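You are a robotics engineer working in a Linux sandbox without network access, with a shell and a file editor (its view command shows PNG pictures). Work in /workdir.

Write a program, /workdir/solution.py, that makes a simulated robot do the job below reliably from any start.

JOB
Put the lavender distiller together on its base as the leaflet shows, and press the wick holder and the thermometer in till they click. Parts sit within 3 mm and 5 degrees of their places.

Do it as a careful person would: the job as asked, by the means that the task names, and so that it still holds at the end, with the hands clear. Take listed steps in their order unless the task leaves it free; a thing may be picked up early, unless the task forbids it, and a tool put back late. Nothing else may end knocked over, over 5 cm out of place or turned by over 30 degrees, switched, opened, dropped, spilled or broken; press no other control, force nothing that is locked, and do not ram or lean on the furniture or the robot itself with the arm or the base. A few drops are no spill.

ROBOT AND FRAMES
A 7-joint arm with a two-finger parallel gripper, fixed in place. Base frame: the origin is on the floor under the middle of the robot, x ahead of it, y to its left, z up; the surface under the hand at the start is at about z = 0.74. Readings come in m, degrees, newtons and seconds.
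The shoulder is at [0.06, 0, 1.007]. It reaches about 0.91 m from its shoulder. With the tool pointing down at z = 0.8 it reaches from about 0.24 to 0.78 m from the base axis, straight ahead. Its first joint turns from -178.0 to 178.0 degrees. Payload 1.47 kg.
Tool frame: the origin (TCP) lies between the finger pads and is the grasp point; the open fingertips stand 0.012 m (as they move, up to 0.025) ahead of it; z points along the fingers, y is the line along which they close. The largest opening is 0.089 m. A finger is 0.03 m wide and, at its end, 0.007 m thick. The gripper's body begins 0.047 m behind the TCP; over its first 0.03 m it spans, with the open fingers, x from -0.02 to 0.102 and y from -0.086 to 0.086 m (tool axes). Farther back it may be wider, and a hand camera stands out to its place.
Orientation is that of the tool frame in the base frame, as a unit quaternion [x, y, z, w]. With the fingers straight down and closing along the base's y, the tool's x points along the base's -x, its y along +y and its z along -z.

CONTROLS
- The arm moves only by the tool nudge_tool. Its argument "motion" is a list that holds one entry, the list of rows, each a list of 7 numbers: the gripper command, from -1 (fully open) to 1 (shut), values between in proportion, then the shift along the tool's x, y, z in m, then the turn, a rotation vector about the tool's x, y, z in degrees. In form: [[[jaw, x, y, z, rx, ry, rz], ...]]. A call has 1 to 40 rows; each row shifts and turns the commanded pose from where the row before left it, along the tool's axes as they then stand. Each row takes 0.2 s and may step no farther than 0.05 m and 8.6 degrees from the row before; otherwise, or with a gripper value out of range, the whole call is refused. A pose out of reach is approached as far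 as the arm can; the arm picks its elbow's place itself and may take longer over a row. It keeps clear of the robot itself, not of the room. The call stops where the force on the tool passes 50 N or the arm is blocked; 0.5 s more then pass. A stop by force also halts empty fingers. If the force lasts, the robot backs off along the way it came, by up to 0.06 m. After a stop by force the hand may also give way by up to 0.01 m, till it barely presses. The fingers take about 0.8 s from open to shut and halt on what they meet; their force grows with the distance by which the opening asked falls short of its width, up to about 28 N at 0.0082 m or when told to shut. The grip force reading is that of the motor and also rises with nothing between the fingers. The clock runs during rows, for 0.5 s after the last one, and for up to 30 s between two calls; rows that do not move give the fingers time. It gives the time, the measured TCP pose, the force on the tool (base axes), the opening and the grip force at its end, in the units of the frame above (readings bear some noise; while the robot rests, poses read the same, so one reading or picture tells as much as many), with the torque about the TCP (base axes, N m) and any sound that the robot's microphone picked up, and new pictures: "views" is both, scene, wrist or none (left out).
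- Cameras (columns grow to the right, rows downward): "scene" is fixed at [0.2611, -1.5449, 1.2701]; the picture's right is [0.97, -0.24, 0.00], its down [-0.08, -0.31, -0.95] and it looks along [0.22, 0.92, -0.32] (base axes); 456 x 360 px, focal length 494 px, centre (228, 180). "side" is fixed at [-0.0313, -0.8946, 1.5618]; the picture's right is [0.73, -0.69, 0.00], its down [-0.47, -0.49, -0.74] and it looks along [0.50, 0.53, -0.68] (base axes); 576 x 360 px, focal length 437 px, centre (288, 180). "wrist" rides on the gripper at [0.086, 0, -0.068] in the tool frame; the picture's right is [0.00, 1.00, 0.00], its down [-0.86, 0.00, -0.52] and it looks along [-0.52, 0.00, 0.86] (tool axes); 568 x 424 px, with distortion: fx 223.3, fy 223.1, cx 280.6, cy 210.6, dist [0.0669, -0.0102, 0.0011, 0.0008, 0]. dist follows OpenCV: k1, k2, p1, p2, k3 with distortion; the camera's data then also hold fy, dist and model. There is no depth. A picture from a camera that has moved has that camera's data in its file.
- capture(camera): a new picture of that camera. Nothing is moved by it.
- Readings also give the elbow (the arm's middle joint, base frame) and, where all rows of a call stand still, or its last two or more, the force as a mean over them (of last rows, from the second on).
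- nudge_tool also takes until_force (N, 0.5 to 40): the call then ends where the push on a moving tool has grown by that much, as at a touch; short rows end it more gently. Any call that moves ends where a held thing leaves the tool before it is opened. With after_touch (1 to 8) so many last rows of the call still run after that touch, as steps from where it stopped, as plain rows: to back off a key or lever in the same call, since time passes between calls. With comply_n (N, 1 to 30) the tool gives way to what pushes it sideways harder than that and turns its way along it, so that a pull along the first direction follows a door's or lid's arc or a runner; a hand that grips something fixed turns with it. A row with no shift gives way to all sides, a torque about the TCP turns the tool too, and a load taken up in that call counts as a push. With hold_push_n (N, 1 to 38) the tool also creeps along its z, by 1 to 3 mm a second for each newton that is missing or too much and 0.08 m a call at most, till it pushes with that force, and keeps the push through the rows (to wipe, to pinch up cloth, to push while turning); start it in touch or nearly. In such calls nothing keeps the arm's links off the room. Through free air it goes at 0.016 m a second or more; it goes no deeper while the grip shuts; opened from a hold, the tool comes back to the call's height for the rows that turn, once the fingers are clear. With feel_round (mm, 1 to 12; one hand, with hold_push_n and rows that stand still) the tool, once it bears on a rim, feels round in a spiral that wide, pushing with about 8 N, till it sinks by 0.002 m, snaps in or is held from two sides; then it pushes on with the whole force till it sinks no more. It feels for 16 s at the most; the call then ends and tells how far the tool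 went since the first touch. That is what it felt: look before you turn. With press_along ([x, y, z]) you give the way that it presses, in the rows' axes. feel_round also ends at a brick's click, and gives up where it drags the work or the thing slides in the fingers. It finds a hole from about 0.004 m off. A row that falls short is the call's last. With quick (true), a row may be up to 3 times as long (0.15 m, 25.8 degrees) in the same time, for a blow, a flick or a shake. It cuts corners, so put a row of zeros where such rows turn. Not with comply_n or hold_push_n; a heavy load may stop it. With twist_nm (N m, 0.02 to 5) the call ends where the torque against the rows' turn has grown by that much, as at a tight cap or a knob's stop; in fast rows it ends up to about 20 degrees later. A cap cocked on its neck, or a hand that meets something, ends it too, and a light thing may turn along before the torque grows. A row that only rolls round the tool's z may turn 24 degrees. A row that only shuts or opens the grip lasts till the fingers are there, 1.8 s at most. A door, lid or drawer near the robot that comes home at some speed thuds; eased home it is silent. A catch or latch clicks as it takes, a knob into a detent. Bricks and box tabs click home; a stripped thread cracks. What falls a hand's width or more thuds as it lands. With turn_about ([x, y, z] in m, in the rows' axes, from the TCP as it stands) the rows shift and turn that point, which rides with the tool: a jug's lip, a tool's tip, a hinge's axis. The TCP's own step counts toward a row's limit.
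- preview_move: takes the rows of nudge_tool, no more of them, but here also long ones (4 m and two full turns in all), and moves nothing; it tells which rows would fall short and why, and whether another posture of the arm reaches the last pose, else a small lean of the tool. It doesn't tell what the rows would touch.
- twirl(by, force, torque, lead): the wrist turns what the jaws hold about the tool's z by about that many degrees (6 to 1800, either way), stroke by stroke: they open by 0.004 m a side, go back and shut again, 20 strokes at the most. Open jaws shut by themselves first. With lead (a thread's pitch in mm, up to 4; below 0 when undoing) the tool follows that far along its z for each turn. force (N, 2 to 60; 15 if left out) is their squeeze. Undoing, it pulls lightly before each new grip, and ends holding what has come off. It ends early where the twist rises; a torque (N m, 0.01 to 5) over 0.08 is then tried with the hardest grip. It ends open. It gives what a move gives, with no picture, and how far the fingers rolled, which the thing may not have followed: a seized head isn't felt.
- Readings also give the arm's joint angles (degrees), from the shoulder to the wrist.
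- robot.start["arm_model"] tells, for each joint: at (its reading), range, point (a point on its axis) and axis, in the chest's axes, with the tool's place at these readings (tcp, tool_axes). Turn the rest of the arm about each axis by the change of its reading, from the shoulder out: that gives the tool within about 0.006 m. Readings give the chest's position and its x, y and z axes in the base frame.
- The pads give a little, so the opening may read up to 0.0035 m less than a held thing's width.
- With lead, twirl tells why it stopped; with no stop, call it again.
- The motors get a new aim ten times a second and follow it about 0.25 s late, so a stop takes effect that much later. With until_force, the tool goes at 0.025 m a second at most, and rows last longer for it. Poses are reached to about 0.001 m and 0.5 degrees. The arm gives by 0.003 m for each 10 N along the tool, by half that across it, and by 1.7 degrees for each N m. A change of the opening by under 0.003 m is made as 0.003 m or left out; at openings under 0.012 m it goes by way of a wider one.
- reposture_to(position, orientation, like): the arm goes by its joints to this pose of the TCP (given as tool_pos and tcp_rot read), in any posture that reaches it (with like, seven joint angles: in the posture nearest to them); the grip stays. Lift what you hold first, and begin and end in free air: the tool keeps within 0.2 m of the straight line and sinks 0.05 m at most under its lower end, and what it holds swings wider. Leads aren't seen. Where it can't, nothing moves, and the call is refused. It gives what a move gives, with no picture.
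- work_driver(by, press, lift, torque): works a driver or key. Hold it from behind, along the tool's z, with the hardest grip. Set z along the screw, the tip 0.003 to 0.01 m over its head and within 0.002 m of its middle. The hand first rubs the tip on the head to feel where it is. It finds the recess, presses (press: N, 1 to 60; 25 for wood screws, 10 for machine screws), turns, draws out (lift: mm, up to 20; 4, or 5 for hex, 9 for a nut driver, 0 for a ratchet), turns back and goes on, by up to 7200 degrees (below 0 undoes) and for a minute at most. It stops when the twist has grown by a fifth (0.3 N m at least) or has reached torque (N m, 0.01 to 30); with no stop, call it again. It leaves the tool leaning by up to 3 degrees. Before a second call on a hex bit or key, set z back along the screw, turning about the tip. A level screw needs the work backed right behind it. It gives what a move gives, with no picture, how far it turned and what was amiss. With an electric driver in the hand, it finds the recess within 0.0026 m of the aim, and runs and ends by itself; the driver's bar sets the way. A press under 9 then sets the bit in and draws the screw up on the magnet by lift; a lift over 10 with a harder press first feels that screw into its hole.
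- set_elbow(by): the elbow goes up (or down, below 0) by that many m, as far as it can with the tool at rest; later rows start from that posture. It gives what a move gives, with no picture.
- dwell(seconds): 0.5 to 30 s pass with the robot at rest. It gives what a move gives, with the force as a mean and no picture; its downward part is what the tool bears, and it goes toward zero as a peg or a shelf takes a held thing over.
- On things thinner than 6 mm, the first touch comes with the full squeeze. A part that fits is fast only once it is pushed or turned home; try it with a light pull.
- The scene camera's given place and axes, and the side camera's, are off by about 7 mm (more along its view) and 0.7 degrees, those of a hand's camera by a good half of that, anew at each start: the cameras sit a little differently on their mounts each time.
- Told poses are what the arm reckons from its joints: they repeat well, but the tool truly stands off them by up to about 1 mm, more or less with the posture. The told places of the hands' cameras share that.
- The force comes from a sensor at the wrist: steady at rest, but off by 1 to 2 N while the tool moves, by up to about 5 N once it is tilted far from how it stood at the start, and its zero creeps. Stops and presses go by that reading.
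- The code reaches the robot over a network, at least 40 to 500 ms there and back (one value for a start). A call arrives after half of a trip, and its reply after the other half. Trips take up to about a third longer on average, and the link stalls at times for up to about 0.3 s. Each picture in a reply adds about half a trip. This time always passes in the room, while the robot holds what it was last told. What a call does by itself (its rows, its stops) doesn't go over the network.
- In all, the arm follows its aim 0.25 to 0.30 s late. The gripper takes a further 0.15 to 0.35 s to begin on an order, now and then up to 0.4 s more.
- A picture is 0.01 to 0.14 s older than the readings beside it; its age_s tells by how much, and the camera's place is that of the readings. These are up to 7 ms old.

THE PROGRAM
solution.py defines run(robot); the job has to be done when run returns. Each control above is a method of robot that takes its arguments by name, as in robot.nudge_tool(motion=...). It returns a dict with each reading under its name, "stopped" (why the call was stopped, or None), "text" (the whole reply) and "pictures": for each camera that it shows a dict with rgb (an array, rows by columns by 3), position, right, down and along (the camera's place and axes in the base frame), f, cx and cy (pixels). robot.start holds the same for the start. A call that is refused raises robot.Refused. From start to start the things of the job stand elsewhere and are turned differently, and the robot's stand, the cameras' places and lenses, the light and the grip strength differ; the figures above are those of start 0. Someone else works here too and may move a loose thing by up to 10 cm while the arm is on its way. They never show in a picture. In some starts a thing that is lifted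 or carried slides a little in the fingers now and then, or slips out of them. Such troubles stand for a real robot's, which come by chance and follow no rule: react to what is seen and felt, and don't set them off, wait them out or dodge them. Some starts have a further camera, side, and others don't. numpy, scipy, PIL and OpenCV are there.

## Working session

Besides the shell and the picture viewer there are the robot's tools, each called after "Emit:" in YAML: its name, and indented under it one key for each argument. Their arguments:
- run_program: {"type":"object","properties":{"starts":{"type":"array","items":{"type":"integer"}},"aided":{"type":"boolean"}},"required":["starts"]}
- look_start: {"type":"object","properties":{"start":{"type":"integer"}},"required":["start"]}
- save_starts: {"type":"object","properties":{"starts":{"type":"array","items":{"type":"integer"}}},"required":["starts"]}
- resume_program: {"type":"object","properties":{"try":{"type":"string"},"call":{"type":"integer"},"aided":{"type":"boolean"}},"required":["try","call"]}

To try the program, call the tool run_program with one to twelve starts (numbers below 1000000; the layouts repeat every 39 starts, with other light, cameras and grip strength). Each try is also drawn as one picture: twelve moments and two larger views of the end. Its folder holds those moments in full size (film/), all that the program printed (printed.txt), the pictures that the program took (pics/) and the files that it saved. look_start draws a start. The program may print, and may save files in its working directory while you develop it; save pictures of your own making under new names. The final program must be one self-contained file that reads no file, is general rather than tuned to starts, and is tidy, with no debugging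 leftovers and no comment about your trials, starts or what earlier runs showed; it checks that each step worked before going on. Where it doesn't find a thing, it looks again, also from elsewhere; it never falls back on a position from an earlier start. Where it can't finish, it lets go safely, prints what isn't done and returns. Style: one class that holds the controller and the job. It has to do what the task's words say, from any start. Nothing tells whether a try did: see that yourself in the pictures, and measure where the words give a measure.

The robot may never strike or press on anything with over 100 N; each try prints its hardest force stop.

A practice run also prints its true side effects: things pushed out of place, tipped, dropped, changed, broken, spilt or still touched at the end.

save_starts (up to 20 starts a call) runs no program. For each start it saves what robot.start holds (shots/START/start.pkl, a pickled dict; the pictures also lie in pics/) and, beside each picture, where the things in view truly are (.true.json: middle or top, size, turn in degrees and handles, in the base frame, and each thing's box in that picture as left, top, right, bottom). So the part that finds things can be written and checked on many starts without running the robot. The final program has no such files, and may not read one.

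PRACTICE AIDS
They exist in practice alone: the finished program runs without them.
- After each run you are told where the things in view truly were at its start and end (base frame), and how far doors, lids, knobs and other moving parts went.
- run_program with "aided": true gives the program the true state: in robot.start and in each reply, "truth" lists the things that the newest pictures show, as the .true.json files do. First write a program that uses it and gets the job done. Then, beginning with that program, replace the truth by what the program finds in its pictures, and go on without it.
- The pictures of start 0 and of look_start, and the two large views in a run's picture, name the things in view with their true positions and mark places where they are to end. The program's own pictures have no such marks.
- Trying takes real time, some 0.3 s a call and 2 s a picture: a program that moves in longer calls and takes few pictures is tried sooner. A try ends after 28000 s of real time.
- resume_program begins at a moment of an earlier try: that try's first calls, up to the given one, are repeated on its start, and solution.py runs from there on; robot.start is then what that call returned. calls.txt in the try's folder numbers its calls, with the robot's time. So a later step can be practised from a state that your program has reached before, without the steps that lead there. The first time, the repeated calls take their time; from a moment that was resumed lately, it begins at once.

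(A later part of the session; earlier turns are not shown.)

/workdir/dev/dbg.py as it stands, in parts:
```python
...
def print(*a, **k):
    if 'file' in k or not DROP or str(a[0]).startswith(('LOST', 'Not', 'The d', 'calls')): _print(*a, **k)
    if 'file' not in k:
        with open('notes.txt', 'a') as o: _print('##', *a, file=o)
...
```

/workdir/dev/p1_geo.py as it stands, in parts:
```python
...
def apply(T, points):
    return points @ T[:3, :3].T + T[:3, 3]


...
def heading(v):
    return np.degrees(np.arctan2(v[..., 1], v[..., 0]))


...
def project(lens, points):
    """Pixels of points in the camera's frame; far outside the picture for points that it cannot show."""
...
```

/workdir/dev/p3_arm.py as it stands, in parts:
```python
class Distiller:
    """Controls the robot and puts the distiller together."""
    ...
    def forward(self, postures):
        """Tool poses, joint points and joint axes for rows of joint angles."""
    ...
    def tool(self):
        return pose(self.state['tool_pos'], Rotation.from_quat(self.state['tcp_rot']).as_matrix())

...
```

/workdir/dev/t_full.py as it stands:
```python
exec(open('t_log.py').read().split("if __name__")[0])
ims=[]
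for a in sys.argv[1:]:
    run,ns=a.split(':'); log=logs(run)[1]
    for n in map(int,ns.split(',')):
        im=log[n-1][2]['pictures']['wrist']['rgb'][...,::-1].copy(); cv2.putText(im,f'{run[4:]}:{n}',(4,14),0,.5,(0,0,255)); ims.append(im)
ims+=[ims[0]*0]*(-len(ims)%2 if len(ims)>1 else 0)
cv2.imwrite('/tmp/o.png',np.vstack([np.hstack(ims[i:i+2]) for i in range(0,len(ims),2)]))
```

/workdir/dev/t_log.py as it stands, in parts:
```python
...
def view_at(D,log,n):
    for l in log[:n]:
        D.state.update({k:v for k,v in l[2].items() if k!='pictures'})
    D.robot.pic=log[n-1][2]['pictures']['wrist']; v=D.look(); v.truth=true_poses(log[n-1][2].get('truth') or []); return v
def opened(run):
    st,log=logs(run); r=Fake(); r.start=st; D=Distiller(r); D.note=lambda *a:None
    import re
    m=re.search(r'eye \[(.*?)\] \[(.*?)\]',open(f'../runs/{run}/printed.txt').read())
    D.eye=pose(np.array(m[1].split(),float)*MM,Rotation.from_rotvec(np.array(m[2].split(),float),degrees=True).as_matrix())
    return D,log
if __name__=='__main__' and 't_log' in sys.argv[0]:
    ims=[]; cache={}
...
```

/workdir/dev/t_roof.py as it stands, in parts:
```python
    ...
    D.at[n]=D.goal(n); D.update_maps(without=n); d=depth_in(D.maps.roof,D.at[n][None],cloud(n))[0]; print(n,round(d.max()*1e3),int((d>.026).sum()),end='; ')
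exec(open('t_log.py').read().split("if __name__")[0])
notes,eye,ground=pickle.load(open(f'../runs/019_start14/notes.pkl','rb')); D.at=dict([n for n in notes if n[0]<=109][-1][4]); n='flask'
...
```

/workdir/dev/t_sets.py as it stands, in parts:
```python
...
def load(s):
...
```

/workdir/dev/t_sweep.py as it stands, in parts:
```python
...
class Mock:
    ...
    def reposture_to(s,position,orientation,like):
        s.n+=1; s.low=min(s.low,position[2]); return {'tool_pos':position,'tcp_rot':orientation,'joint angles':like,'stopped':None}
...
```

Emit:
run_program:
  starts: [1,4,8,16,17,18]
  aided: true

```text
start 1: the program ran to its end; ended at 326 s after 138 calls; force stops 0; side effects: none; picture: runs/020_start1/film.png
truly, at the start (base frame, m): distiller base middle [0.501, 0.48, 0.776], turned 44.0 degrees; spirit burner middle [0.255, 0.488, 0.754], turned -60.0 degrees; oil flask middle [0.453, 0.123, 0.768], turned 54.0 degrees; small funnel middle [0.543, 0.161, 0.755], turned 167.0 degrees; cooler stand middle [0.768, 0.234, 0.791], turned -76.0 degrees; copper pot middle [0.37, 0.621, 0.782], turned -130.0 degrees; sieve plate middle [0.24, 0.766, 0.75], turned -85.0 degrees; copper column middle [0.291, 0.241, 0.776], turned -147.0 degrees; lavender basket middle [0.2, 0.349, 0.768], turned 20.0 degrees; onion helmet middle [0.148, 0.536, 0.775], turned -73.0 degrees; cooling bucket middle [0.602, 0.267, 0.779], turned -130.0 degrees; copper worm middle [0.354, 0.392, 0.766], turned 136.0 degrees; bucket lid middle [0.653, 0.079, 0.751], turned -41.0 degrees; swan neck middle [0.573, -0.014, 0.8], turned -45.0 degrees; wick holder middle [0.329, 0.457, 0.749], turned 148.0 degrees; thermometer middle [0.403, 0.205, 0.776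], turned -45.0 degrees
truly, at the end (base frame, m): distiller base middle [0.501, 0.48, 0.776], turned 44.0 degrees; spirit burner middle [0.448, 0.428, 0.77], turned -91.0 degrees; oil flask middle [0.554, 0.532, 0.784], turned 83.0 degrees; small funnel middle [0.543, 0.161, 0.755], turned 167.0 degrees; cooler stand middle [0.768, 0.234, 0.791], turned -76.0 degrees; copper pot middle [0.37, 0.621, 0.782], turned -130.0 degrees; sieve plate middle [0.24, 0.766, 0.75], turned -85.0 degrees; copper column middle [0.291, 0.241, 0.776], turned -147.0 degrees; lavender basket middle [0.2, 0.349, 0.768], turned 20.0 degrees; onion helmet middle [0.148, 0.536, 0.775], turned -73.0 degrees; cooling bucket middle [0.602, 0.267, 0.779], turned -130.0 degrees; copper worm middle [-0.037, 0.613, 0.766], turned -75.0 degrees; bucket lid middle [0.653, 0.079, 0.751], turned -41.0 degrees; swan neck middle [0.573, -0.014, 0.8], turned -45.0 degrees; wick holder middle [0.034, 0.539, 0.749], turned -63.0 degrees; thermometer middle [0.403, 0.205, 0.776], turned -45.0 degrees
reposture_to was refused: it found no way there; nothing moved
reposture_to was refused: it found no way there; nothing moved
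reposture_to was refused: it found no way there; nothing moved
reposture_to was refused: it found no way there; nothing moved
reposture_to was refused: it found no way there; nothing moved
DBG ABORT reposture_to was refused: it found no way there; nothing moved
Not done: wick holder, funnel, pot, stand, sieve, bucket, column, worm, basket, lid, helmet, swan neck, thermometer
calls 132 pics 41 real 359 cpu 75 sim 325.6 eye [-2.3 -1.4 -1.2] [-0.2 -0.7 -0. ]

start 4: the program ran to its end; ended at 774 s after 406 calls; force stops 0; side effects: none; picture: runs/020_start4/film.png
truly, at the start (base frame, m): distiller base middle [0.432, 0.389, 0.776], turned -38.0 degrees; spirit burner middle [0.254, 0.26, 0.754], turned 144.0 degrees; oil flask middle [0.418, 0.075, 0.768], turned -140.0 degrees; small funnel middle [0.211, 0.609, 0.755], turned -96.0 degrees; cooler stand middle [0.747, 0.196, 0.791], turned -119.0 degrees; copper pot middle [0.32, 0.672, 0.782], turned -56.0 degrees; sieve plate middle [0.199, 0.448, 0.75], turned -159.0 degrees; copper column middle [0.522, 0.533, 0.776], turned 18.0 degrees; lavender basket middle [0.238, 0.371, 0.768], turned -18.0 degrees; onion helmet middle [0.105, 0.709, 0.775], turned 16.0 degrees; cooling bucket middle [0.542, 0.132, 0.779], turned -25.0 degrees; copper worm middle [0.633, 0.281, 0.797], turned 54.0 degrees; bucket lid middle [0.727, 0.032, 0.751], turned -155.0 degrees; swan neck middle [0.573, -0.014, 0.8], turned -45.0 degrees; wick holder middle [0.087, 0.513, 0.749], turned 78.0 degrees; thermometer middle [0.403, 0.205, 0.776], turned -45.0 degrees
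truly, at the end (base frame, m): distiller base middle [0.432, 0.39, 0.776], turned -38.0 degrees; spirit burner middle [0.372, 0.436, 0.77], turned 150.0 degrees; oil flask middle [0.491, 0.344, 0.784], turned -119.0 degrees; small funnel middle [0.49, 0.344, 0.815], turned -133.0 degrees; cooler stand middle [0.491, 0.344, 0.807], turned -158.0 degrees; copper pot middle [0.373, 0.436, 0.848], turned -79.0 degrees; sieve plate middle [0.373, 0.436, 0.889], turned 178.0 degrees; copper column middle [0.373, 0.436, 0.918], turned 25.0 degrees; lavender basket middle [0.372, 0.436, 0.934], turned -40.0 degrees; onion helmet middle [0.373, 0.437, 0.98], turned -22.0 degrees; cooling bucket middle [0.491, 0.345, 0.891], turned -3.0 degrees; copper worm middle [0.491, 0.345, 0.896], turned 68.0 degrees; bucket lid middle [0.492, 0.345, 0.935], turned -119.0 degrees; swan neck middle [0.432, 0.392, 0.994], turned -38.0 degrees; thermometer middle [0.452, 0.376, 1.046], turned -38.0 degrees
The distiller is assembled.
calls 406 pics 126 real 881 cpu 101 sim 774.2 eye [ 3.2 -3.9  6.4] [-0.3 -0.4 -0.5]

start 8: the program ran to its end; ended at 754 s after 403 calls; force stops 0; side effects: none; picture: runs/020_start8/film.png
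truly, at the start (base frame, m): distiller base middle [0.526, 0.3, 0.776], turned -43.0 degrees; spirit burner middle [0.251, 0.309, 0.754], turned 42.0 degrees; oil flask middle [0.539, 0.019, 0.768], turned -130.0 degrees; small funnel middle [0.303, 0.356, 0.755], turned -16.0 degrees; cooler stand middle [0.827, 0.073, 0.791], turned -59.0 degrees; copper pot middle [0.374, 0.51, 0.782], turned -16.0 degrees; sieve plate middle [0.345, 0.157, 0.75], turned -168.0 degrees; copper column middle [0.274, 0.434, 0.776], turned 48.0 degrees; lavender basket middle [0.159, 0.441, 0.768], turned 14.0 degrees; onion helmet middle [0.247, 0.641, 0.775], turned 89.0 degrees; cooling bucket middle [0.659, 0.135, 0.779], turned -45.0 degrees; copper worm middle [0.435, 0.173, 0.798], turned -45.0 degrees; bucket lid middle [0.772, -0.053, 0.751], turned -29.0 degrees; swan neck middle [0.644, -0.085, 0.8], turned -45.0 degrees; wick holder middle [0.569, 0.409, 0.749], turned -72.0 degrees; thermometer middle [0.474, 0.134, 0.776], turned -45.0 degrees
truly, at the end (base frame, m): distiller base middle [0.526, 0.3, 0.776], turned -43.0 degrees; spirit burner middle [0.472, 0.35, 0.77], turned 41.0 degrees; oil flask middle [0.581, 0.249, 0.784], turned -112.0 degrees; small funnel middle [0.582, 0.249, 0.815], turned -43.0 degrees; cooler stand middle [0.581, 0.249, 0.807], turned 77.0 degrees; copper pot middle [0.471, 0.351, 0.848], turned -29.0 degrees; sieve plate middle [0.472, 0.351, 0.889], turned 105.0 degrees; copper column middle [0.471, 0.35, 0.918], turned 35.0 degrees; lavender basket middle [0.471, 0.351, 0.934], turned -13.0 degrees; onion helmet middle [0.472, 0.351, 0.98], turned 61.0 degrees; cooling bucket middle [0.582, 0.249, 0.891], turned -27.0 degrees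; copper worm middle [0.582, 0.249, 0.896], turned -40.0 degrees; bucket lid middle [0.582, 0.25, 0.935], turned -12.0 degrees; swan neck middle [0.527, 0.3, 0.994], turned -43.0 degrees; thermometer middle [0.545, 0.283, 1.046], turned -27.0 degrees
The distiller is assembled.
calls 403 pics 125 real 921 cpu 112 sim 753.8 eye [ 1.3 -1.5  1.5] [-0.2  0.2  0.4]

start 16: the program ran to its end; ended at 837 s after 475 calls; force stops 0; side effects: none; picture: runs/020_start16/film.png
truly, at the start (base frame, m): distiller base middle [0.525, -0.095, 0.776], turned -87.0 degrees; spirit burner middle [0.361, 0.174, 0.754], turned -144.0 degrees; oil flask middle [0.311, -0.149, 0.768], turned -156.0 degrees; small funnel middle [0.32, 0.021, 0.755], turned 47.0 degrees; cooler stand middle [0.443, -0.538, 0.791], turned -122.0 degrees; copper pot middle [0.558, 0.141, 0.782], turned -92.0 degrees; sieve plate middle [0.356, 0.093, 0.75], turned -6.0 degrees; copper column middle [0.447, 0.122, 0.776], turned 15.0 degrees; lavender basket middle [0.724, -0.055, 0.768], turned -107.0 degrees; onion helmet middle [0.582, 0.31, 0.775], turned -18.0 degrees; cooling bucket middle [0.478, -0.343, 0.779], turned 100.0 degrees; copper worm middle [0.38, -0.135, 0.798], turned -90.0 degrees; bucket lid middle [0.608, -0.414, 0.751], turned 7.0 degrees; swan neck middle [0.345, -0.465, 0.8], turned -90.0 degrees; wick holder middle [0.646, -0.053, 0.749], turned 169.0 degrees; thermometer middle [0.38, -0.19, 0.776], turned -90.0 degrees
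truly, at the end (base frame, m): distiller base middle [0.525, -0.095, 0.776], turned -87.0 degrees; spirit burner middle [0.521, -0.019, 0.77], turned -157.0 degrees; oil flask middle [0.528, -0.169, 0.784], turned -153.0 degrees; small funnel middle [0.528, -0.169, 0.815], turned 36.0 degrees; cooler stand middle [0.528, -0.17, 0.807], turned -87.0 degrees; copper pot middle [0.522, -0.019, 0.848], turned -104.0 degrees; sieve plate middle [0.522, -0.018, 0.889], turned -92.0 degrees; copper column middle [0.522, -0.018, 0.918], turned 3.0 degrees; lavender basket middle [0.523, -0.018, 0.934], turned -74.0 degrees; onion helmet middle [0.522, -0.019, 0.98], turned -45.0 degrees; cooling bucket middle [0.529, -0.169, 0.891], turned 118.0 degrees; copper worm middle [0.53, -0.169, 0.896], turned -61.0 degrees; bucket lid middle [0.53, -0.169, 0.935], turned 100.0 degrees; swan neck middle [0.527, -0.094, 0.994], turned -87.0 degrees; wick holder middle [0.521, -0.019, 0.789], turned -31.0 degrees; thermometer middle [0.527, -0.119, 1.046], turned -72.0 degrees
the wick holder moved
The distiller is assembled.
calls 475 pics 146 real 1014 cpu 108 sim 836.5 eye [-2.3 -2.9 -0.6] [ 0.3 -0.3 -0.3]

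start 17: the program ran to its end; ended at 754 s after 432 calls; force stops 0; side effects: none; picture: runs/020_start17/film.png
truly, at the start (base frame, m): distiller base middle [0.569, 0.415, 0.776], turned 58.0 degrees; spirit burner middle [0.376, 0.133, 0.754], turned -116.0 degrees; oil flask middle [0.602, 0.189, 0.768], turned -135.0 degrees; small funnel middle [0.631, 0.267, 0.755], turned -109.0 degrees; cooler stand middle [0.847, 0.073, 0.791], turned -171.0 degrees; copper pot middle [0.361, 0.496, 0.782], turned -74.0 degrees; sieve plate middle [0.105, 0.426, 0.75], turned -160.0 degrees; copper column middle [0.308, 0.324, 0.776], turned 125.0 degrees; lavender basket middle [0.245, 0.391, 0.768], turned -116.0 degrees; onion helmet middle [0.182, 0.57, 0.775], turned -59.0 degrees; cooling bucket middle [0.746, 0.208, 0.779], turned 108.0 degrees; copper worm middle [0.57, 0.081, 0.797], turned -1.0 degrees; bucket lid middle [0.681, -0.017, 0.751], turned 32.0 degrees; swan neck middle [0.644, -0.085, 0.8], turned -45.0 degrees; wick holder middle [0.218, 0.319, 0.749], turned -89.0 degrees; thermometer middle [0.474, 0.134, 0.776], turned -45.0 degrees
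truly, at the end (base frame, m): distiller base middle [0.569, 0.415, 0.776], turned 58.0 degrees; spirit burner middle [0.53, 0.351, 0.77], turned -88.0 degrees; oil flask middle [0.608, 0.478, 0.784], turned -114.0 degrees; small funnel middle [0.608, 0.479, 0.815], turned -111.0 degrees; cooler stand middle [0.608, 0.479, 0.807], turned 179.0 degrees; copper pot middle [0.529, 0.352, 0.848], turned -87.0 degrees; sieve plate middle [0.529, 0.353, 0.889], turned -162.0 degrees; copper column middle [0.529, 0.352, 0.918], turned 108.0 degrees; lavender basket middle [0.529, 0.352, 0.934], turned -43.0 degrees; onion helmet middle [0.529, 0.352, 0.98], turned -91.0 degrees; cooling bucket middle [0.608, 0.479, 0.891], turned 121.0 degrees; copper worm middle [0.609, 0.479, 0.896], turned 26.0 degrees; bucket lid middle [0.609, 0.479, 0.935], turned 166.0 degrees; swan neck middle [0.569, 0.415, 0.994], turned 58.0 degrees; wick holder middle [0.53, 0.351, 0.789], turned 10.0 degrees; thermometer middle [0.582, 0.436, 1.046], turned -17.0 degrees
the wick holder cannot be set down as it is held
The distiller is assembled.
calls 432 pics 132 real 889 cpu 106 sim 754.3 eye [ -0.9   0.7 -12.9] [ 0.   0.1 -0.2]

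start 18: the program ran to its end; ended at 944 s after 428 calls; force stops 0; side effects: none; picture: runs/020_start18/film.png
truly, at the start (base frame, m): distiller base middle [0.48, 0.386, 0.776], turned 160.0 degrees; spirit burner middle [0.217, 0.364, 0.754], turned 81.0 degrees; oil flask middle [0.428, 0.087, 0.768], turned 66.0 degrees; small funnel middle [0.242, 0.297, 0.755], turned -59.0 degrees; cooler stand middle [0.746, 0.217, 0.791], turned -150.0 degrees; copper pot middle [0.345, 0.675, 0.782], turned 119.0 degrees; sieve plate middle [0.091, 0.451, 0.75], turned -133.0 degrees; copper column middle [0.249, 0.501, 0.776], turned -48.0 degrees; lavender basket middle [0.171, 0.547, 0.768], turned 20.0 degrees; onion helmet middle [0.216, 0.731, 0.775], turned 45.0 degrees; cooling bucket middle [0.564, 0.152, 0.779], turned -43.0 degrees; copper worm middle [0.284, 0.239, 0.797], turned -160.0 degrees; bucket lid middle [0.639, 0.066, 0.751], turned -145.0 degrees; swan neck middle [0.573, -0.014, 0.8], turned -45.0 degrees; wick holder middle [0.054, 0.514, 0.749], turned -66.0 degrees; thermometer middle [0.403, 0.205, 0.776], turned -45.0 degrees
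truly, at the end (base frame, m): distiller base middle [0.48, 0.386, 0.776], turned 160.0 degrees; spirit burner middle [0.551, 0.36, 0.77], turned 63.0 degrees; oil flask middle [0.41, 0.412, 0.784], turned 107.0 degrees; small funnel middle [0.41, 0.411, 0.815], turned -102.0 degrees; cooler stand middle [0.409, 0.412, 0.807], turned -80.0 degrees; copper pot middle [0.55, 0.359, 0.848], turned 98.0 degrees; sieve plate middle [0.55, 0.359, 0.889], turned 178.0 degrees; copper column middle [0.551, 0.359, 0.918], turned -83.0 degrees; lavender basket middle [0.552, 0.359, 0.934], turned -90.0 degrees; onion helmet middle [0.55, 0.359, 0.98], turned 11.0 degrees; cooling bucket middle [0.409, 0.411, 0.891], turned -3.0 degrees; copper worm middle [0.409, 0.412, 0.897], turned -161.0 degrees; bucket lid middle [0.409, 0.412, 0.935], turned -106.0 degrees; swan neck middle [0.479, 0.385, 0.994], turned 159.0 degrees; wick holder middle [0.551, 0.36, 0.789], turned -18.0 degrees; thermometer middle [0.456, 0.394, 1.046], turned -37.0 degrees
The distiller is assembled.
calls 428 pics 127 real 1096 cpu 105 sim 943.4 eye [-1.5  0.3 -3.5] [-0.1  0.1 -0.1]
```

```bash
cd /workdir/dev; export OMP_NUM_THREADS=1; tail -22 ../runs/020_start1/notes.txt | cut -c1-200; tail -22 ../runs/020_start1/trace.txt | cut -c1-170; python3 - <<'E'
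import pickle,numpy as np
np.set_printoptions(precision=3,suppress=True,linewidth=200)
st,log=pickle.load(open('../runs/020_start1/log.pkl','rb'))
for i,l in enumerate(log):
    if isinstance(l[2],str): print(i,l[0],{k:np.array(v) for k,v in l[1].items()},l[2])
print(st['arm_model']['range'])
E
```

```text
109 refine wick holder moved [-0.  0. -0.] [-0.1 -0.1 -0.2] q 0.56 e 0.7 vs truth [-0.1 -0.5 -0.7]
109 refine wick holder moved [ 0.1  0.1 -0. ] [-0.  -0.  -0.2] q 0.53 e 0.7 vs truth [ 0.  -0.5 -0.7]
111 width wick holder 17.9 of 18.0
113 load wick holder moved [-0.1 -0.1 -0.2] q 0.64 alt [-0.1 -0.1 -0.5] [-0.   0.8 -0. ] q 0.64  vs truth [-1.3 -0.   1.3] tilt 88.6/90.0
116 load wick holder moved [0.1 0.1 0.4] q 0.43 alt [-0.   0.2  0.7] [ 0.  -2.7  0.1] q 0.49  vs truth [-1.2 -0.1  0.9] tilt 89.5/90.0
118 sink wick holder [ 0.1  0.2 -1.6] [0.2, 0.0, 0.3] [-0.01, 0.02, 0.0]
123 identify wick holder 0.82 tilt 89 off 91; 0.60 tilt 136 off 91; 0.59 tilt 61 off 94;
123 refine wick holder moved [ 0.  -0.1 -0.1] [ 0.1 -0.2 -0.6] q 0.69 e 0.9 vs truth [ 0.6 -0.7 -0.4]
123 plan wick holder False cost 2.7 lean 65 [117.  21.   0. 118. -74.  71. 137.]
## reposture_to was refused: it found no way there; nothing moved
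126 plan wick holder False cost 2.7 lean 65 [117.  21.   0. 118. -74.  71. 137.]
## reposture_to was refused: it found no way there; nothing moved
127 plan wick holder False cost 2.7 lean 65 [117.  21.   0. 118. -74.  71. 137.]
## reposture_to was refused: it found no way there; nothing moved
128 plan wick holder False cost 2.7 lean 65 [117.  21.   0. 118. -74.  71. 137.]
## reposture_to was refused: it found no way there; nothing moved
129 plan wick holder False cost 2.7 lean 65 [117.  21.   0. 118. -74.  71. 137.]
## reposture_to was refused: it found no way there; nothing moved
130 plan wick holder False cost 2.7 lean 65 [117.  21.   0. 118. -74.  71. 137.]
## DBG ABORT reposture_to was refused: it found no way there; nothing moved
## Not done: wick holder, funnel, pot, stand, sieve, bucket, column, worm, basket, lid, helmet, swan neck, thermometer
## calls 132 pics 41 real 359 cpu 75 sim 325.6 eye [-2.3 -1.4 -1.2] [-0.2 -0.7 -0. ]
111 nudge_tool t=275.1 real=1.1 p=[0.3293, 0.4565, 0.7697] w=0.0179 F=[0.0, -0.1, 0.2] q=[59.0, 28.0, 0.9, 114.6, -2.9, 37.4, -83.9]   
112 nudge_tool t=278.3 real=2.0 p=[0.3291, 0.4562, 0.9009] w=0.0175 F=[0.1, -0.2, -0.2] q=[57.4, 15.1, 2.8, 109.2, -2.5, 55.7, -84.5]   
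113 capture t=0.0 real=1.1 p=None w=None F=None q=None   
114 reposture_to t=281.9 real=2.4 p=[0.1871, 0.5193, 0.9005] w=0.0175 F=[0.1, 0.1, 0.0] q=[76.5, 16.1, -0.1, 107.8, -0.6, 56.3, -9.7]   
115 reposture_to t=284.5 real=1.7 p=[0.0315, 0.5393, 0.9007] w=0.0175 F=[0.1, 0.2, -0.3] q=[92.6, 17.0, 0.4, 106.5, 0.3, 56.5, 65.6]   
116 capture t=0.0 real=0.9 p=None w=None F=None q=None   
117 nudge_tool t=291.5 real=4.6 p=[0.0316, 0.5392, 0.779] w=0.0175 F=[0.1, 0.1, -0.2] q=[91.7, 28.4, 1.3, 111.9, -0.4, 39.8, 65.9] 5  
118 nudge_tool t=294.6 real=2.4 p=[0.0315, 0.5393, 0.7691] w=0.0175 F=[0.2, 0.0, 0.3] q=[91.7, 29.6, 1.3, 111.9, -0.5, 38.6, 65.9] 3.5 stopped in row 10: the force on the
119 nudge_tool t=296.2 real=0.8 p=[0.0314, 0.5393, 0.7691] w=0.0238 F=[0.2, 0.0, 0.0] q=[91.7, 29.6, 1.3, 111.9, -0.5, 38.6, 65.9]   
120 nudge_tool t=298.2 real=0.7 p=[0.0314, 0.539, 0.7905] w=0.0238 F=[0.1, 0.1, -0.1] q=[91.5, 27.0, 1.5, 111.8, -0.5, 41.2, 66.0]   
121 capture t=0.0 real=0.8 p=None w=None F=None q=None   
122 nudge_tool t=302.0 real=1.2 p=[0.0319, 0.5393, 0.8952] w=0.0238 F=[0.3, 0.1, -0.2] q=[90.6, 17.4, 2.5, 106.9, -0.5, 55.7, 66.0]   
123 capture t=0.0 real=0.8 p=None w=None F=None q=None   
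124 nudge_tool t=307.0 real=2.0 p=[0.032, 0.5393, 0.8948] w=0.0324 F=[0.1, 0.1, -0.2] q=[90.6, 17.5, 2.5, 106.9, -0.5, 55.7, 66.0]   
125 reposture_to t=308.4 real=0.8 p=[0.0313, 0.5395, 0.944] w=0.0324 F=[0.4, 0.2, 0.0] q=[90.1, 14.5, 3.1, 102.6, -0.5, 63.0, 66.0]   
126 reposture_to t=310.2 real=1.0 p=[0.0473, 0.5049, 0.915] w=0.0324 F=[0.4, -0.7, -0.5] q=[103.6, 15.0, 1.4, 110.3, -36.4, 67.8, 98.2]   
127 nudge_tool t=312.9 real=0.9 p=[0.047, 0.5049, 0.915] w=0.0324 F=[0.3, -0.6, -0.5] q=[103.6, 15.0, 1.4, 110.3, -36.4, 67.9, 98.1]   
128 nudge_tool t=315.8 real=1.0 p=[0.047, 0.5049, 0.915] w=0.0324 F=[0.3, -0.4, -0.5] q=[103.6, 15.0, 1.4, 110.3, -36.4, 67.9, 98.1]   
129 nudge_tool t=318.5 real=1.1 p=[0.047, 0.5049, 0.915] w=0.0324 F=[0.4, -0.7, -0.5] q=[103.6, 15.0, 1.4, 110.3, -36.4, 67.9, 98.1]   
130 nudge_tool t=321.1 real=1.3 p=[0.047, 0.5049, 0.915] w=0.0324 F=[0.3, -0.6, -0.5] q=[103.6, 15.0, 1.4, 110.3, -36.4, 67.9, 98.1]   
131 nudge_tool t=323.8 real=1.3 p=[0.047, 0.5049, 0.915] w=0.0324 F=[0.3, -0.7, -0.5] q=[103.6, 15.0, 1.4, 110.3, -36.4, 67.9, 98.1]   
132 nudge_tool t=325.6 real=0.9 p=[0.0472, 0.5048, 0.946] w=0.0324 F=[0.2, -1.1, -0.2] q=[103.4, 12.8, 2.0, 108.2, -35.4, 71.5, 95.8]   
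126 reposture_to {'position': array([0.019, 0.53 , 0.948]), 'like': array([116.834,  15.537,   0.   , 117.937, -71.969,  72.694, 130.519]), 'orientation': array([ 0.818,  0.201,  0.523, -0.129])} it found no way there; nothing moved
128 reposture_to {'position': array([0.019, 0.53 , 0.898]), 'like': array([116.527,  21.231,   0.   , 118.257, -74.074,  70.733, 136.511]), 'orientation': array([ 0.818,  0.201,  0.523, -0.129])} it found no way there; nothing moved
130 reposture_to {'position': array([0.019, 0.53 , 0.898]), 'like': array([116.527,  21.231,   0.   , 118.257, -74.074,  70.733, 136.511]), 'orientation': array([ 0.818,  0.201,  0.523, -0.129])} it found no way there; nothing moved
132 reposture_to {'position': array([0.019, 0.53 , 0.898]), 'like': array([116.527,  21.231,   0.   , 118.257, -74.074,  70.733, 136.511]), 'orientation': array([ 0.818,  0.201,  0.523, -0.129])} it found no way there; nothing moved
134 reposture_to {'position': array([0.019, 0.53 , 0.898]), 'like': array([116.527,  21.231,   0.   , 118.257, -74.074,  70.733, 136.511]), 'orientation': array([ 0.818,  0.201,  0.523, -0.129])} it found no way there; nothing moved
136 reposture_to {'position': array([0.019, 0.53 , 0.898]), 'like': array([116.527,  21.231,   0.   , 118.257, -74.074,  70.733, 136.511]), 'orientation': array([ 0.818,  0.201,  0.523, -0.129])} it found no way there; nothing moved
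[[-175.0, 175.0], [-116.0, 118.0], [-175.0, 175.0], [-3.0, 181.0], [-175.0, 175.0], [-95.0, 178.0], [-175.0, 175.0]]
```

```bash
cd /workdir/dev; export OMP_NUM_THREADS=1; ls ../runs/020_start1/film; python3 t_full.py 020_start1:123,108; python3 - <<'E'
import cv2,glob,numpy as np
f=sorted(glob.glob('/workdir/runs/020_start1/film/*')); a=cv2.imread('/tmp/o.png'); b=[cv2.resize(cv2.imread(x),(568,424)) for x in (f[-1],'/workdir/shots/1/pics/000_scene.png')]
cv2.imwrite('/tmp/o.png',np.vstack([a,np.hstack(b)]))
E
```

```text
00_0s.png
01_20s.png
02_65s.png
03_76s.png
04_96s.png
05_115s.png
06_146s.png
07_181s.png
08_214s.png
09_243s.png
10_292s.png
11_326s.pngTraceback (most recent call last):
  File "/workdir/dev/t_full.py", line 6, in <module>
    im=log[n-1][2]['pictures']['wrist']['rgb'][...,::-1].copy(); cv2.putText(im,f'{run[4:]}:{n}',(4,14),0,.5,(0,0,255)); ims.append(im)
       ~~~~~~~~~~~~~~~~~~~~~~~^^^^^^^^^
KeyError: 'wrist'
Traceback (most recent call last):
  File "<stdin>", line 3, in <module>
ValueError: all the input array dimensions except for the concatenation axis must match exactly, but along dimension 1, the array at index 0 has size 1260 and the array at index 1 has size 1136
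```

View /tmp/o.png

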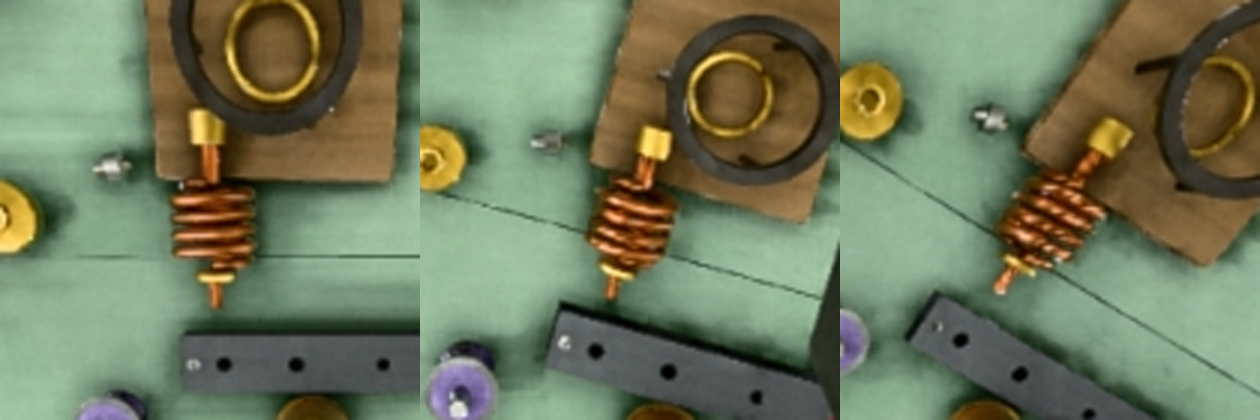

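```bash
cd /workdir/dev; export OMP_NUM_THREADS=1; python3 t_full.py 020_start1:123,121; python3 - <<'E'
import cv2,glob,numpy as np
f=sorted(glob.glob('/workdir/runs/020_start1/film/*')); a=cv2.imread('/tmp/o.png'); b=[cv2.resize(cv2.imread(x),(568,424)) for x in (f[-1],'/workdir/shots/1/pics/000_scene.png')]
cv2.imwrite('/tmp/o.png',np.vstack([a,np.hstack(b)]))
E
```

```text
(no output)
```

View /tmp/o.png

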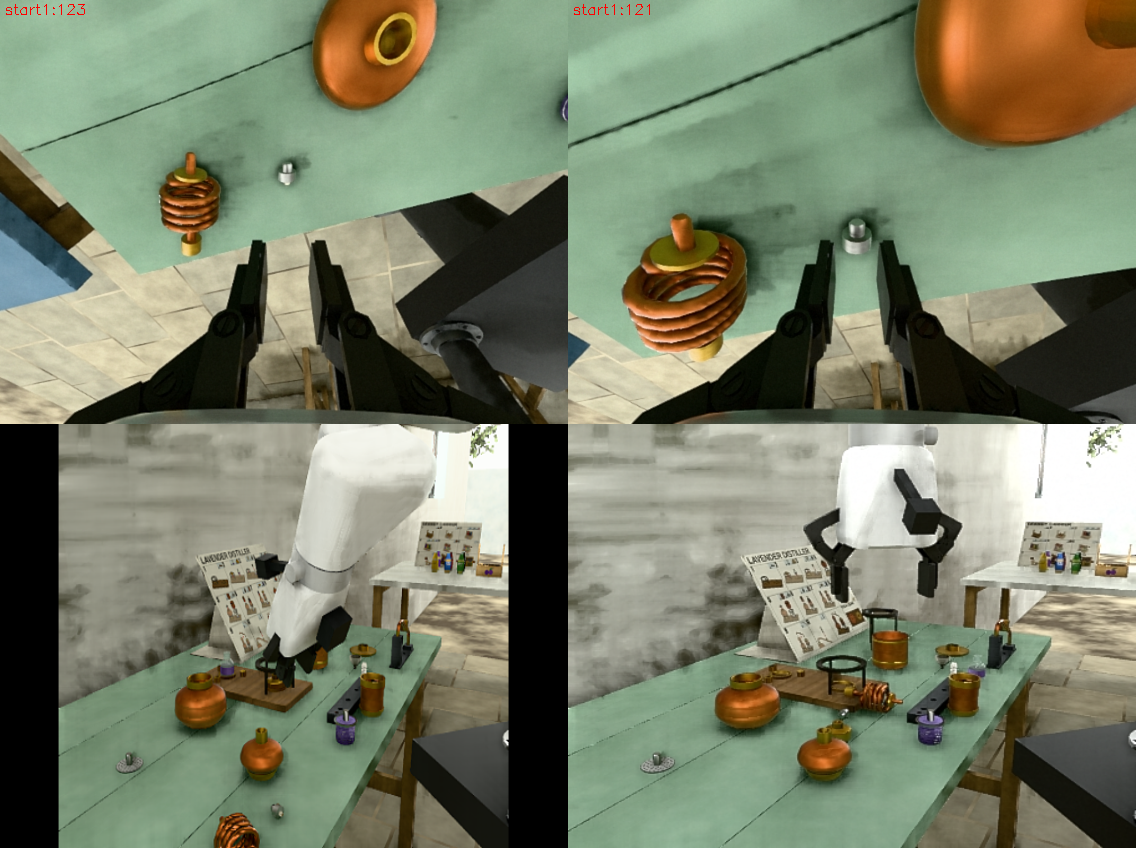

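```bash
cd /workdir/dev; export OMP_NUM_THREADS=1; cat ../shots/1/pics/000_scene.json | head -c 300; echo; sed -n '124,130p' ../runs/020_start1/calls.txt | cut -c1-120; cat p1_geo.py p2_job.py p3_arm.py p4_see.py p5_find.py p6_do.py > ../solution.py; cat >> ../solution.py <<E

import pickle
def run(robot):
    st = pickle.load(open('/workdir/shots/1/start.pkl', 'rb'))
    D = Distiller(SimpleNamespace(start=st)); D.robot = robot
    home = np.array([103.6, 10, 0, 110, -36, 75, 98])
    def go(q, back=True):
        q = np.array(q, float); T = D.forward(q[None])[0][0]
        try:
            r = robot.reposture_to(position=T[:3, 3].tolist(), like=q.tolist(), orientation=Rotation.from_matrix(T[:3, :3]).as_quat().tolist())
            print(q, 'ok', np.round(r['joint angles']), r['stopped'], T[:3, 3].round(2))
        except robot.Refused as e:
            print(q, 'REFUSED', e)
    go(home)
    for q in ([117, 15, 0, 118, -72, 73, 130], [104, 15, 0, 118, -72, 73, 130], [95, 10, 0, 118, -72, 73, 130],[117, 15, 0, 118, -72, 73, 100], [117, 15, 0, 118, -55, 73, 130], [117, 15, 0, 118, -72, 60, 130], [117, 5, 0, 118, -72, 73, 130], [117, 15, 0, 100, -72, 73, 130]):
        go(q); go(home)
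E
```

```text
{"position": [-0.49, 0.6833, 1.1276], "right": [-0.2719, -0.9623, 0.0], "down": [-0.2549, 0.072, -0.9643], "along": [0.9279, -0.2622, -0.2649], "f": 426.8, "cx": 228.0, "cy": 180.0, "age_s": 0.035}
124 307.0 s nudge_tool
125 308.4 s reposture_to
126 310.2 s reposture_to
127 312.9 s nudge_tool
128 315.8 s nudge_tool
129 318.5 s nudge_tool
130 321.1 s nudge_tool
```

Emit:
resume_program:
  try: "020_start1"
  call: 126

```text
start 1: the program ran to its end; ended at 329 s after 17 calls; force stops 0; side effects: none; picture: runs/021_start1/film.png
truly, at the start (base frame, m): distiller base middle [0.501, 0.48, 0.776], turned 44.0 degrees; spirit burner middle [0.255, 0.488, 0.754], turned -60.0 degrees; oil flask middle [0.453, 0.123, 0.768], turned 54.0 degrees; small funnel middle [0.543, 0.161, 0.755], turned 167.0 degrees; cooler stand middle [0.768, 0.234, 0.791], turned -76.0 degrees; copper pot middle [0.37, 0.621, 0.782], turned -130.0 degrees; sieve plate middle [0.24, 0.766, 0.75], turned -85.0 degrees; copper column middle [0.291, 0.241, 0.776], turned -147.0 degrees; lavender basket middle [0.2, 0.349, 0.768], turned 20.0 degrees; onion helmet middle [0.148, 0.536, 0.775], turned -73.0 degrees; cooling bucket middle [0.602, 0.267, 0.779], turned -130.0 degrees; copper worm middle [0.354, 0.392, 0.766], turned 136.0 degrees; bucket lid middle [0.653, 0.079, 0.751], turned -41.0 degrees; swan neck middle [0.573, -0.014, 0.8], turned -45.0 degrees; wick holder middle [0.329, 0.457, 0.749], turned 148.0 degrees; thermometer middle [0.403, 0.205, 0.776], turned -45.0 degrees
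truly, at the end (base frame, m): distiller base middle [0.501, 0.48, 0.776], turned 44.0 degrees; spirit burner middle [0.448, 0.428, 0.77], turned -91.0 degrees; oil flask middle [0.554, 0.532, 0.784], turned 83.0 degrees; small funnel middle [0.543, 0.161, 0.755], turned 167.0 degrees; cooler stand middle [0.768, 0.234, 0.791], turned -76.0 degrees; copper pot middle [0.37, 0.621, 0.782], turned -130.0 degrees; sieve plate middle [0.24, 0.766, 0.75], turned -85.0 degrees; copper column middle [0.291, 0.241, 0.776], turned -147.0 degrees; lavender basket middle [0.2, 0.349, 0.768], turned 20.0 degrees; onion helmet middle [0.148, 0.536, 0.775], turned -73.0 degrees; cooling bucket middle [0.602, 0.267, 0.779], turned -130.0 degrees; copper worm middle [-0.037, 0.613, 0.766], turned -75.0 degrees; bucket lid middle [0.653, 0.079, 0.751], turned -41.0 degrees; swan neck middle [0.573, -0.014, 0.8], turned -45.0 degrees; wick holder middle [0.034, 0.539, 0.749], turned -63.0 degrees; thermometer middle [0.403, 0.205, 0.776], turned -45.0 degrees
[103.6  10.    0.  110.  -36.   75.   98. ] ok [103.  10.   1. 110. -36.  75.  98.] None [0.07 0.49 0.96]
[117.  15.   0. 118. -72.  73. 130.] REFUSED it found no way there; nothing moved
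[103.6  10.    0.  110.  -36.   75.   98. ] ok [103.  10.   1. 110. -36.  75.  98.] None [0.07 0.49 0.96]
[104.  15.   0. 118. -72.  73. 130.] ok [106.  15.  -2. 118. -72.  72. 130.] None [0.14 0.53 0.95]
[103.6  10.    0.  110.  -36.   75.   98. ] ok [101.  10.   3. 110. -36.  75.  98.] None [0.07 0.49 0.96]
[ 95.  10.   0. 118. -72.  73. 130.] ok [ 94.  10.   1. 118. -72.  73. 130.] None [0.22 0.51 1.  ]
[103.6  10.    0.  110.  -36.   75.   98. ] ok [100.  10.   4. 110. -37.  76.  98.] None [0.07 0.49 0.96]
[117.  15.   0. 118. -72.  73. 100.] REFUSED it found no way there; nothing moved
[103.6  10.    0.  110.  -36.   75.   98. ] ok [100.  10.   4. 110. -37.  76.  98.] None [0.07 0.49 0.96]
[117.  15.   0. 118. -55.  73. 130.] REFUSED it found no way there; nothing moved
[103.6  10.    0.  110.  -36.   75.   98. ] ok [100.  10.   4. 110. -37.  76.  98.] None [0.07 0.49 0.96]
[117.  15.   0. 118. -72.  60. 130.] REFUSED it found no way there; nothing moved
[103.6  10.    0.  110.  -36.   75.   98. ] ok [100.  10.   4. 110. -37.  76.  98.] None [0.07 0.49 0.96]
[117.   5.   0. 118. -72.  73. 130.] REFUSED it found no way there; nothing moved
[103.6  10.    0.  110.  -36.   75.   98. ] ok [100.  10.   4. 110. -37.  76.  98.] None [0.07 0.49 0.96]
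[117.  15.   0. 100. -72.  73. 130.] REFUSED it found no way there; nothing moved
[103.6  10.    0.  110.  -36.   75.   98. ] ok [100.  10.   4. 110. -37.  76.  98.] None [0.07 0.49 0.96]
```

```bash
cd /workdir/dev; export OMP_NUM_THREADS=1; grep -n "" ../runs/020_start1/trace.txt | sed -n 1,30p | cut -c1-150 | grep -v capture | cut -d' ' -f1,2,5-7,12-14; cat ../shots/1/pics/000_side.json | head -c 250
```

```text
1:1 reposture_to p=[0.2751, 0.4281, 1.0727] q=[75.5, -3.5, -11.8,
2:2 reposture_to p=[0.451, 0.24, 1.102] q=[30.5, -10.3, 1.0,
3:3 reposture_to p=[0.4981, -0.0006, 1.1283] q=[0.0, -16.9, 0.0,
5:5 reposture_to p=[0.4412, 0.2164, 1.1288] q=[28.5, -17.0, 1.0,
7:7 reposture_to p=[0.2807, 0.378, 1.1285] q=[57.4, -16.8, 1.9,
9:9 reposture_to p=[0.0625, 0.4383, 1.1282] q=[86.3, -16.9, 2.7,
11:11 reposture_to p=[-0.0842, 0.5458, 1.104] q=[99.4, -7.7, 5.1,
13:13 reposture_to p=[0.2066, 0.5453, 1.1039] q=[74.8, -7.8, 0.0,
15:15 reposture_to p=[0.4605, 0.3979, 1.1046] q=[47.0, -7.8, -2.2,
17:17 reposture_to p=[0.6055, 0.1462, 1.104] q=[15.0, -7.9, 0.0,
19:19 reposture_to p=[0.6048, -0.1473, 1.1047] q=[-14.3, -8.0, -0.9,
21:21 reposture_to p=[0.6661, 0.1898, 1.0314] q=[18.0, 19.0, 0.7,
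22:22 reposture_to p=[0.4897, 0.4974, 0.9284] q=[51.8, 46.0, 1.2,
24:24 reposture_to p=[0.4913, 0.487, 0.9279] q=[49.4, 35.8, 0.8,
25:25 reposture_to p=[0.4883, 0.4632, 0.9285] q=[45.4, 25.5, 2.2,
27:27 reposture_to p=[0.5131, 0.4703, 0.9287] q=[42.5, 36.1, 3.1,
28:28 reposture_to p=[0.5215, 0.4731, 0.9285] q=[41.3, 47.2, 2.4,
30:30 reposture_to p=[0.4699, 0.4678, 0.9254] q=[49.3, 24.9, 1.1,
{"position": [0.4701, -0.3533, 1.6385], "right": [1.0, -0.0076, 0.0], "down": [-0.006, -0.7846, -0.62], "along": [0.0047, 0.62, -0.7846], "f": 417.6, "cx": 288.0, "cy": 180.0, "age_s": 0.026}
```

```bash
cd /workdir/dev; export OMP_NUM_THREADS=1; python3 t_full.py 020_start1:10,12; python3 - <<'E'
import cv2,numpy as np
a=cv2.imread('/tmp/o.png'); b=cv2.resize(cv2.imread('/workdir/shots/1/pics/000_side.png'),(678,424))
cv2.imwrite('/tmp/o.png',np.hstack([a,b]))
E
```

```text
(no output)
```

View /tmp/o.png

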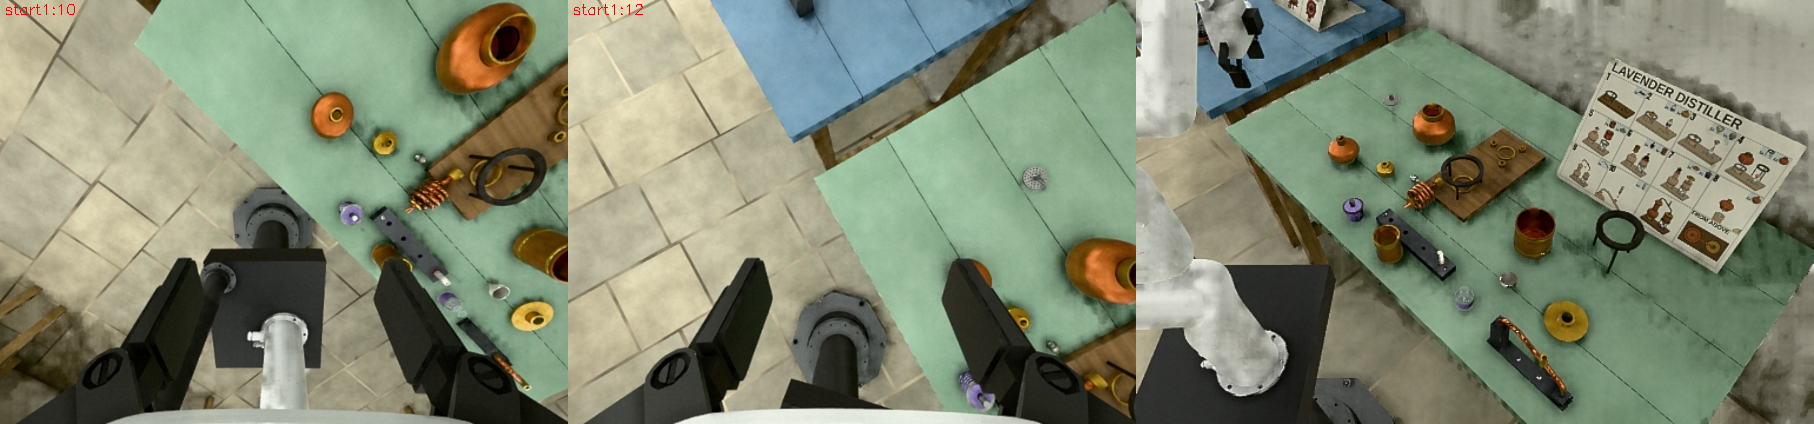

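```bash
cd /workdir/dev; export OMP_NUM_THREADS=1; cat > t_pole.py <<'E'
exec(open('t_log.py').read().split("if __name__")[0])
D,log=opened('020_start1'); v=view_at(D,log,10); C=v.told@D.eye
np.set_printoptions(precision=3)
for px in [(218,277),(285,330),(207,250),(325,250),(216,367),(321,367)]:
    r=D.lens.rays[px[1],px[0]]@C[:3,:3].T; print(px,C[:3,3]+r*(.74-C[2,3])/r[2])
ims=[]
for run in ['020_start4','020_start8','020_start16','020_start17','020_start18','016_start19','016_start24','016_start26','016_start35','016_start38','015_start12','014_start7']:
    D,log=opened(run); best=None
    for n in range(1,22):
        if log[n-1][0]=='capture':
            v=view_at(D,log,n); c=project(D.lens,apply(inv(v.told),np.array([0,0,.76])))
            if 0<c[0]<568 and c[1]<400 and (best is None or abs(heading(v.tool[:3,3]))>best[0]): best=(abs(heading(v.tool[:3,3])),c,v)
    if best:
        _,c,v=best; R=120; x0,y0=np.clip(c.astype(int)-R,0,D.lens.size-2*R); im=v.picture['rgb'][y0:y0+2*R,x0:x0+2*R,::-1].copy(); cv2.putText(im,'%s %d'%(run[4:],heading(v.tool[:3,3])),(4,14),0,.5,(0,0,255)); ims.append(im)
ims+=[ims[0]*0]*(-len(ims)%6)
cv2.imwrite('/tmp/o.png',np.vstack([np.hstack(ims[i:i+6]) for i in range(0,len(ims),6)]))
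E
python3 t_pole.py
```

```text
(218, 277) [-0.103  0.169  0.74 ]
(285, 330) [0.064 0.001 0.74 ]
(207, 250) [-0.122  0.244  0.74 ]
(325, 250) [0.159 0.244 0.74 ]
(216, 367) [-0.134 -0.131  0.74 ]
(321, 367) [ 0.166 -0.129  0.74 ]
```

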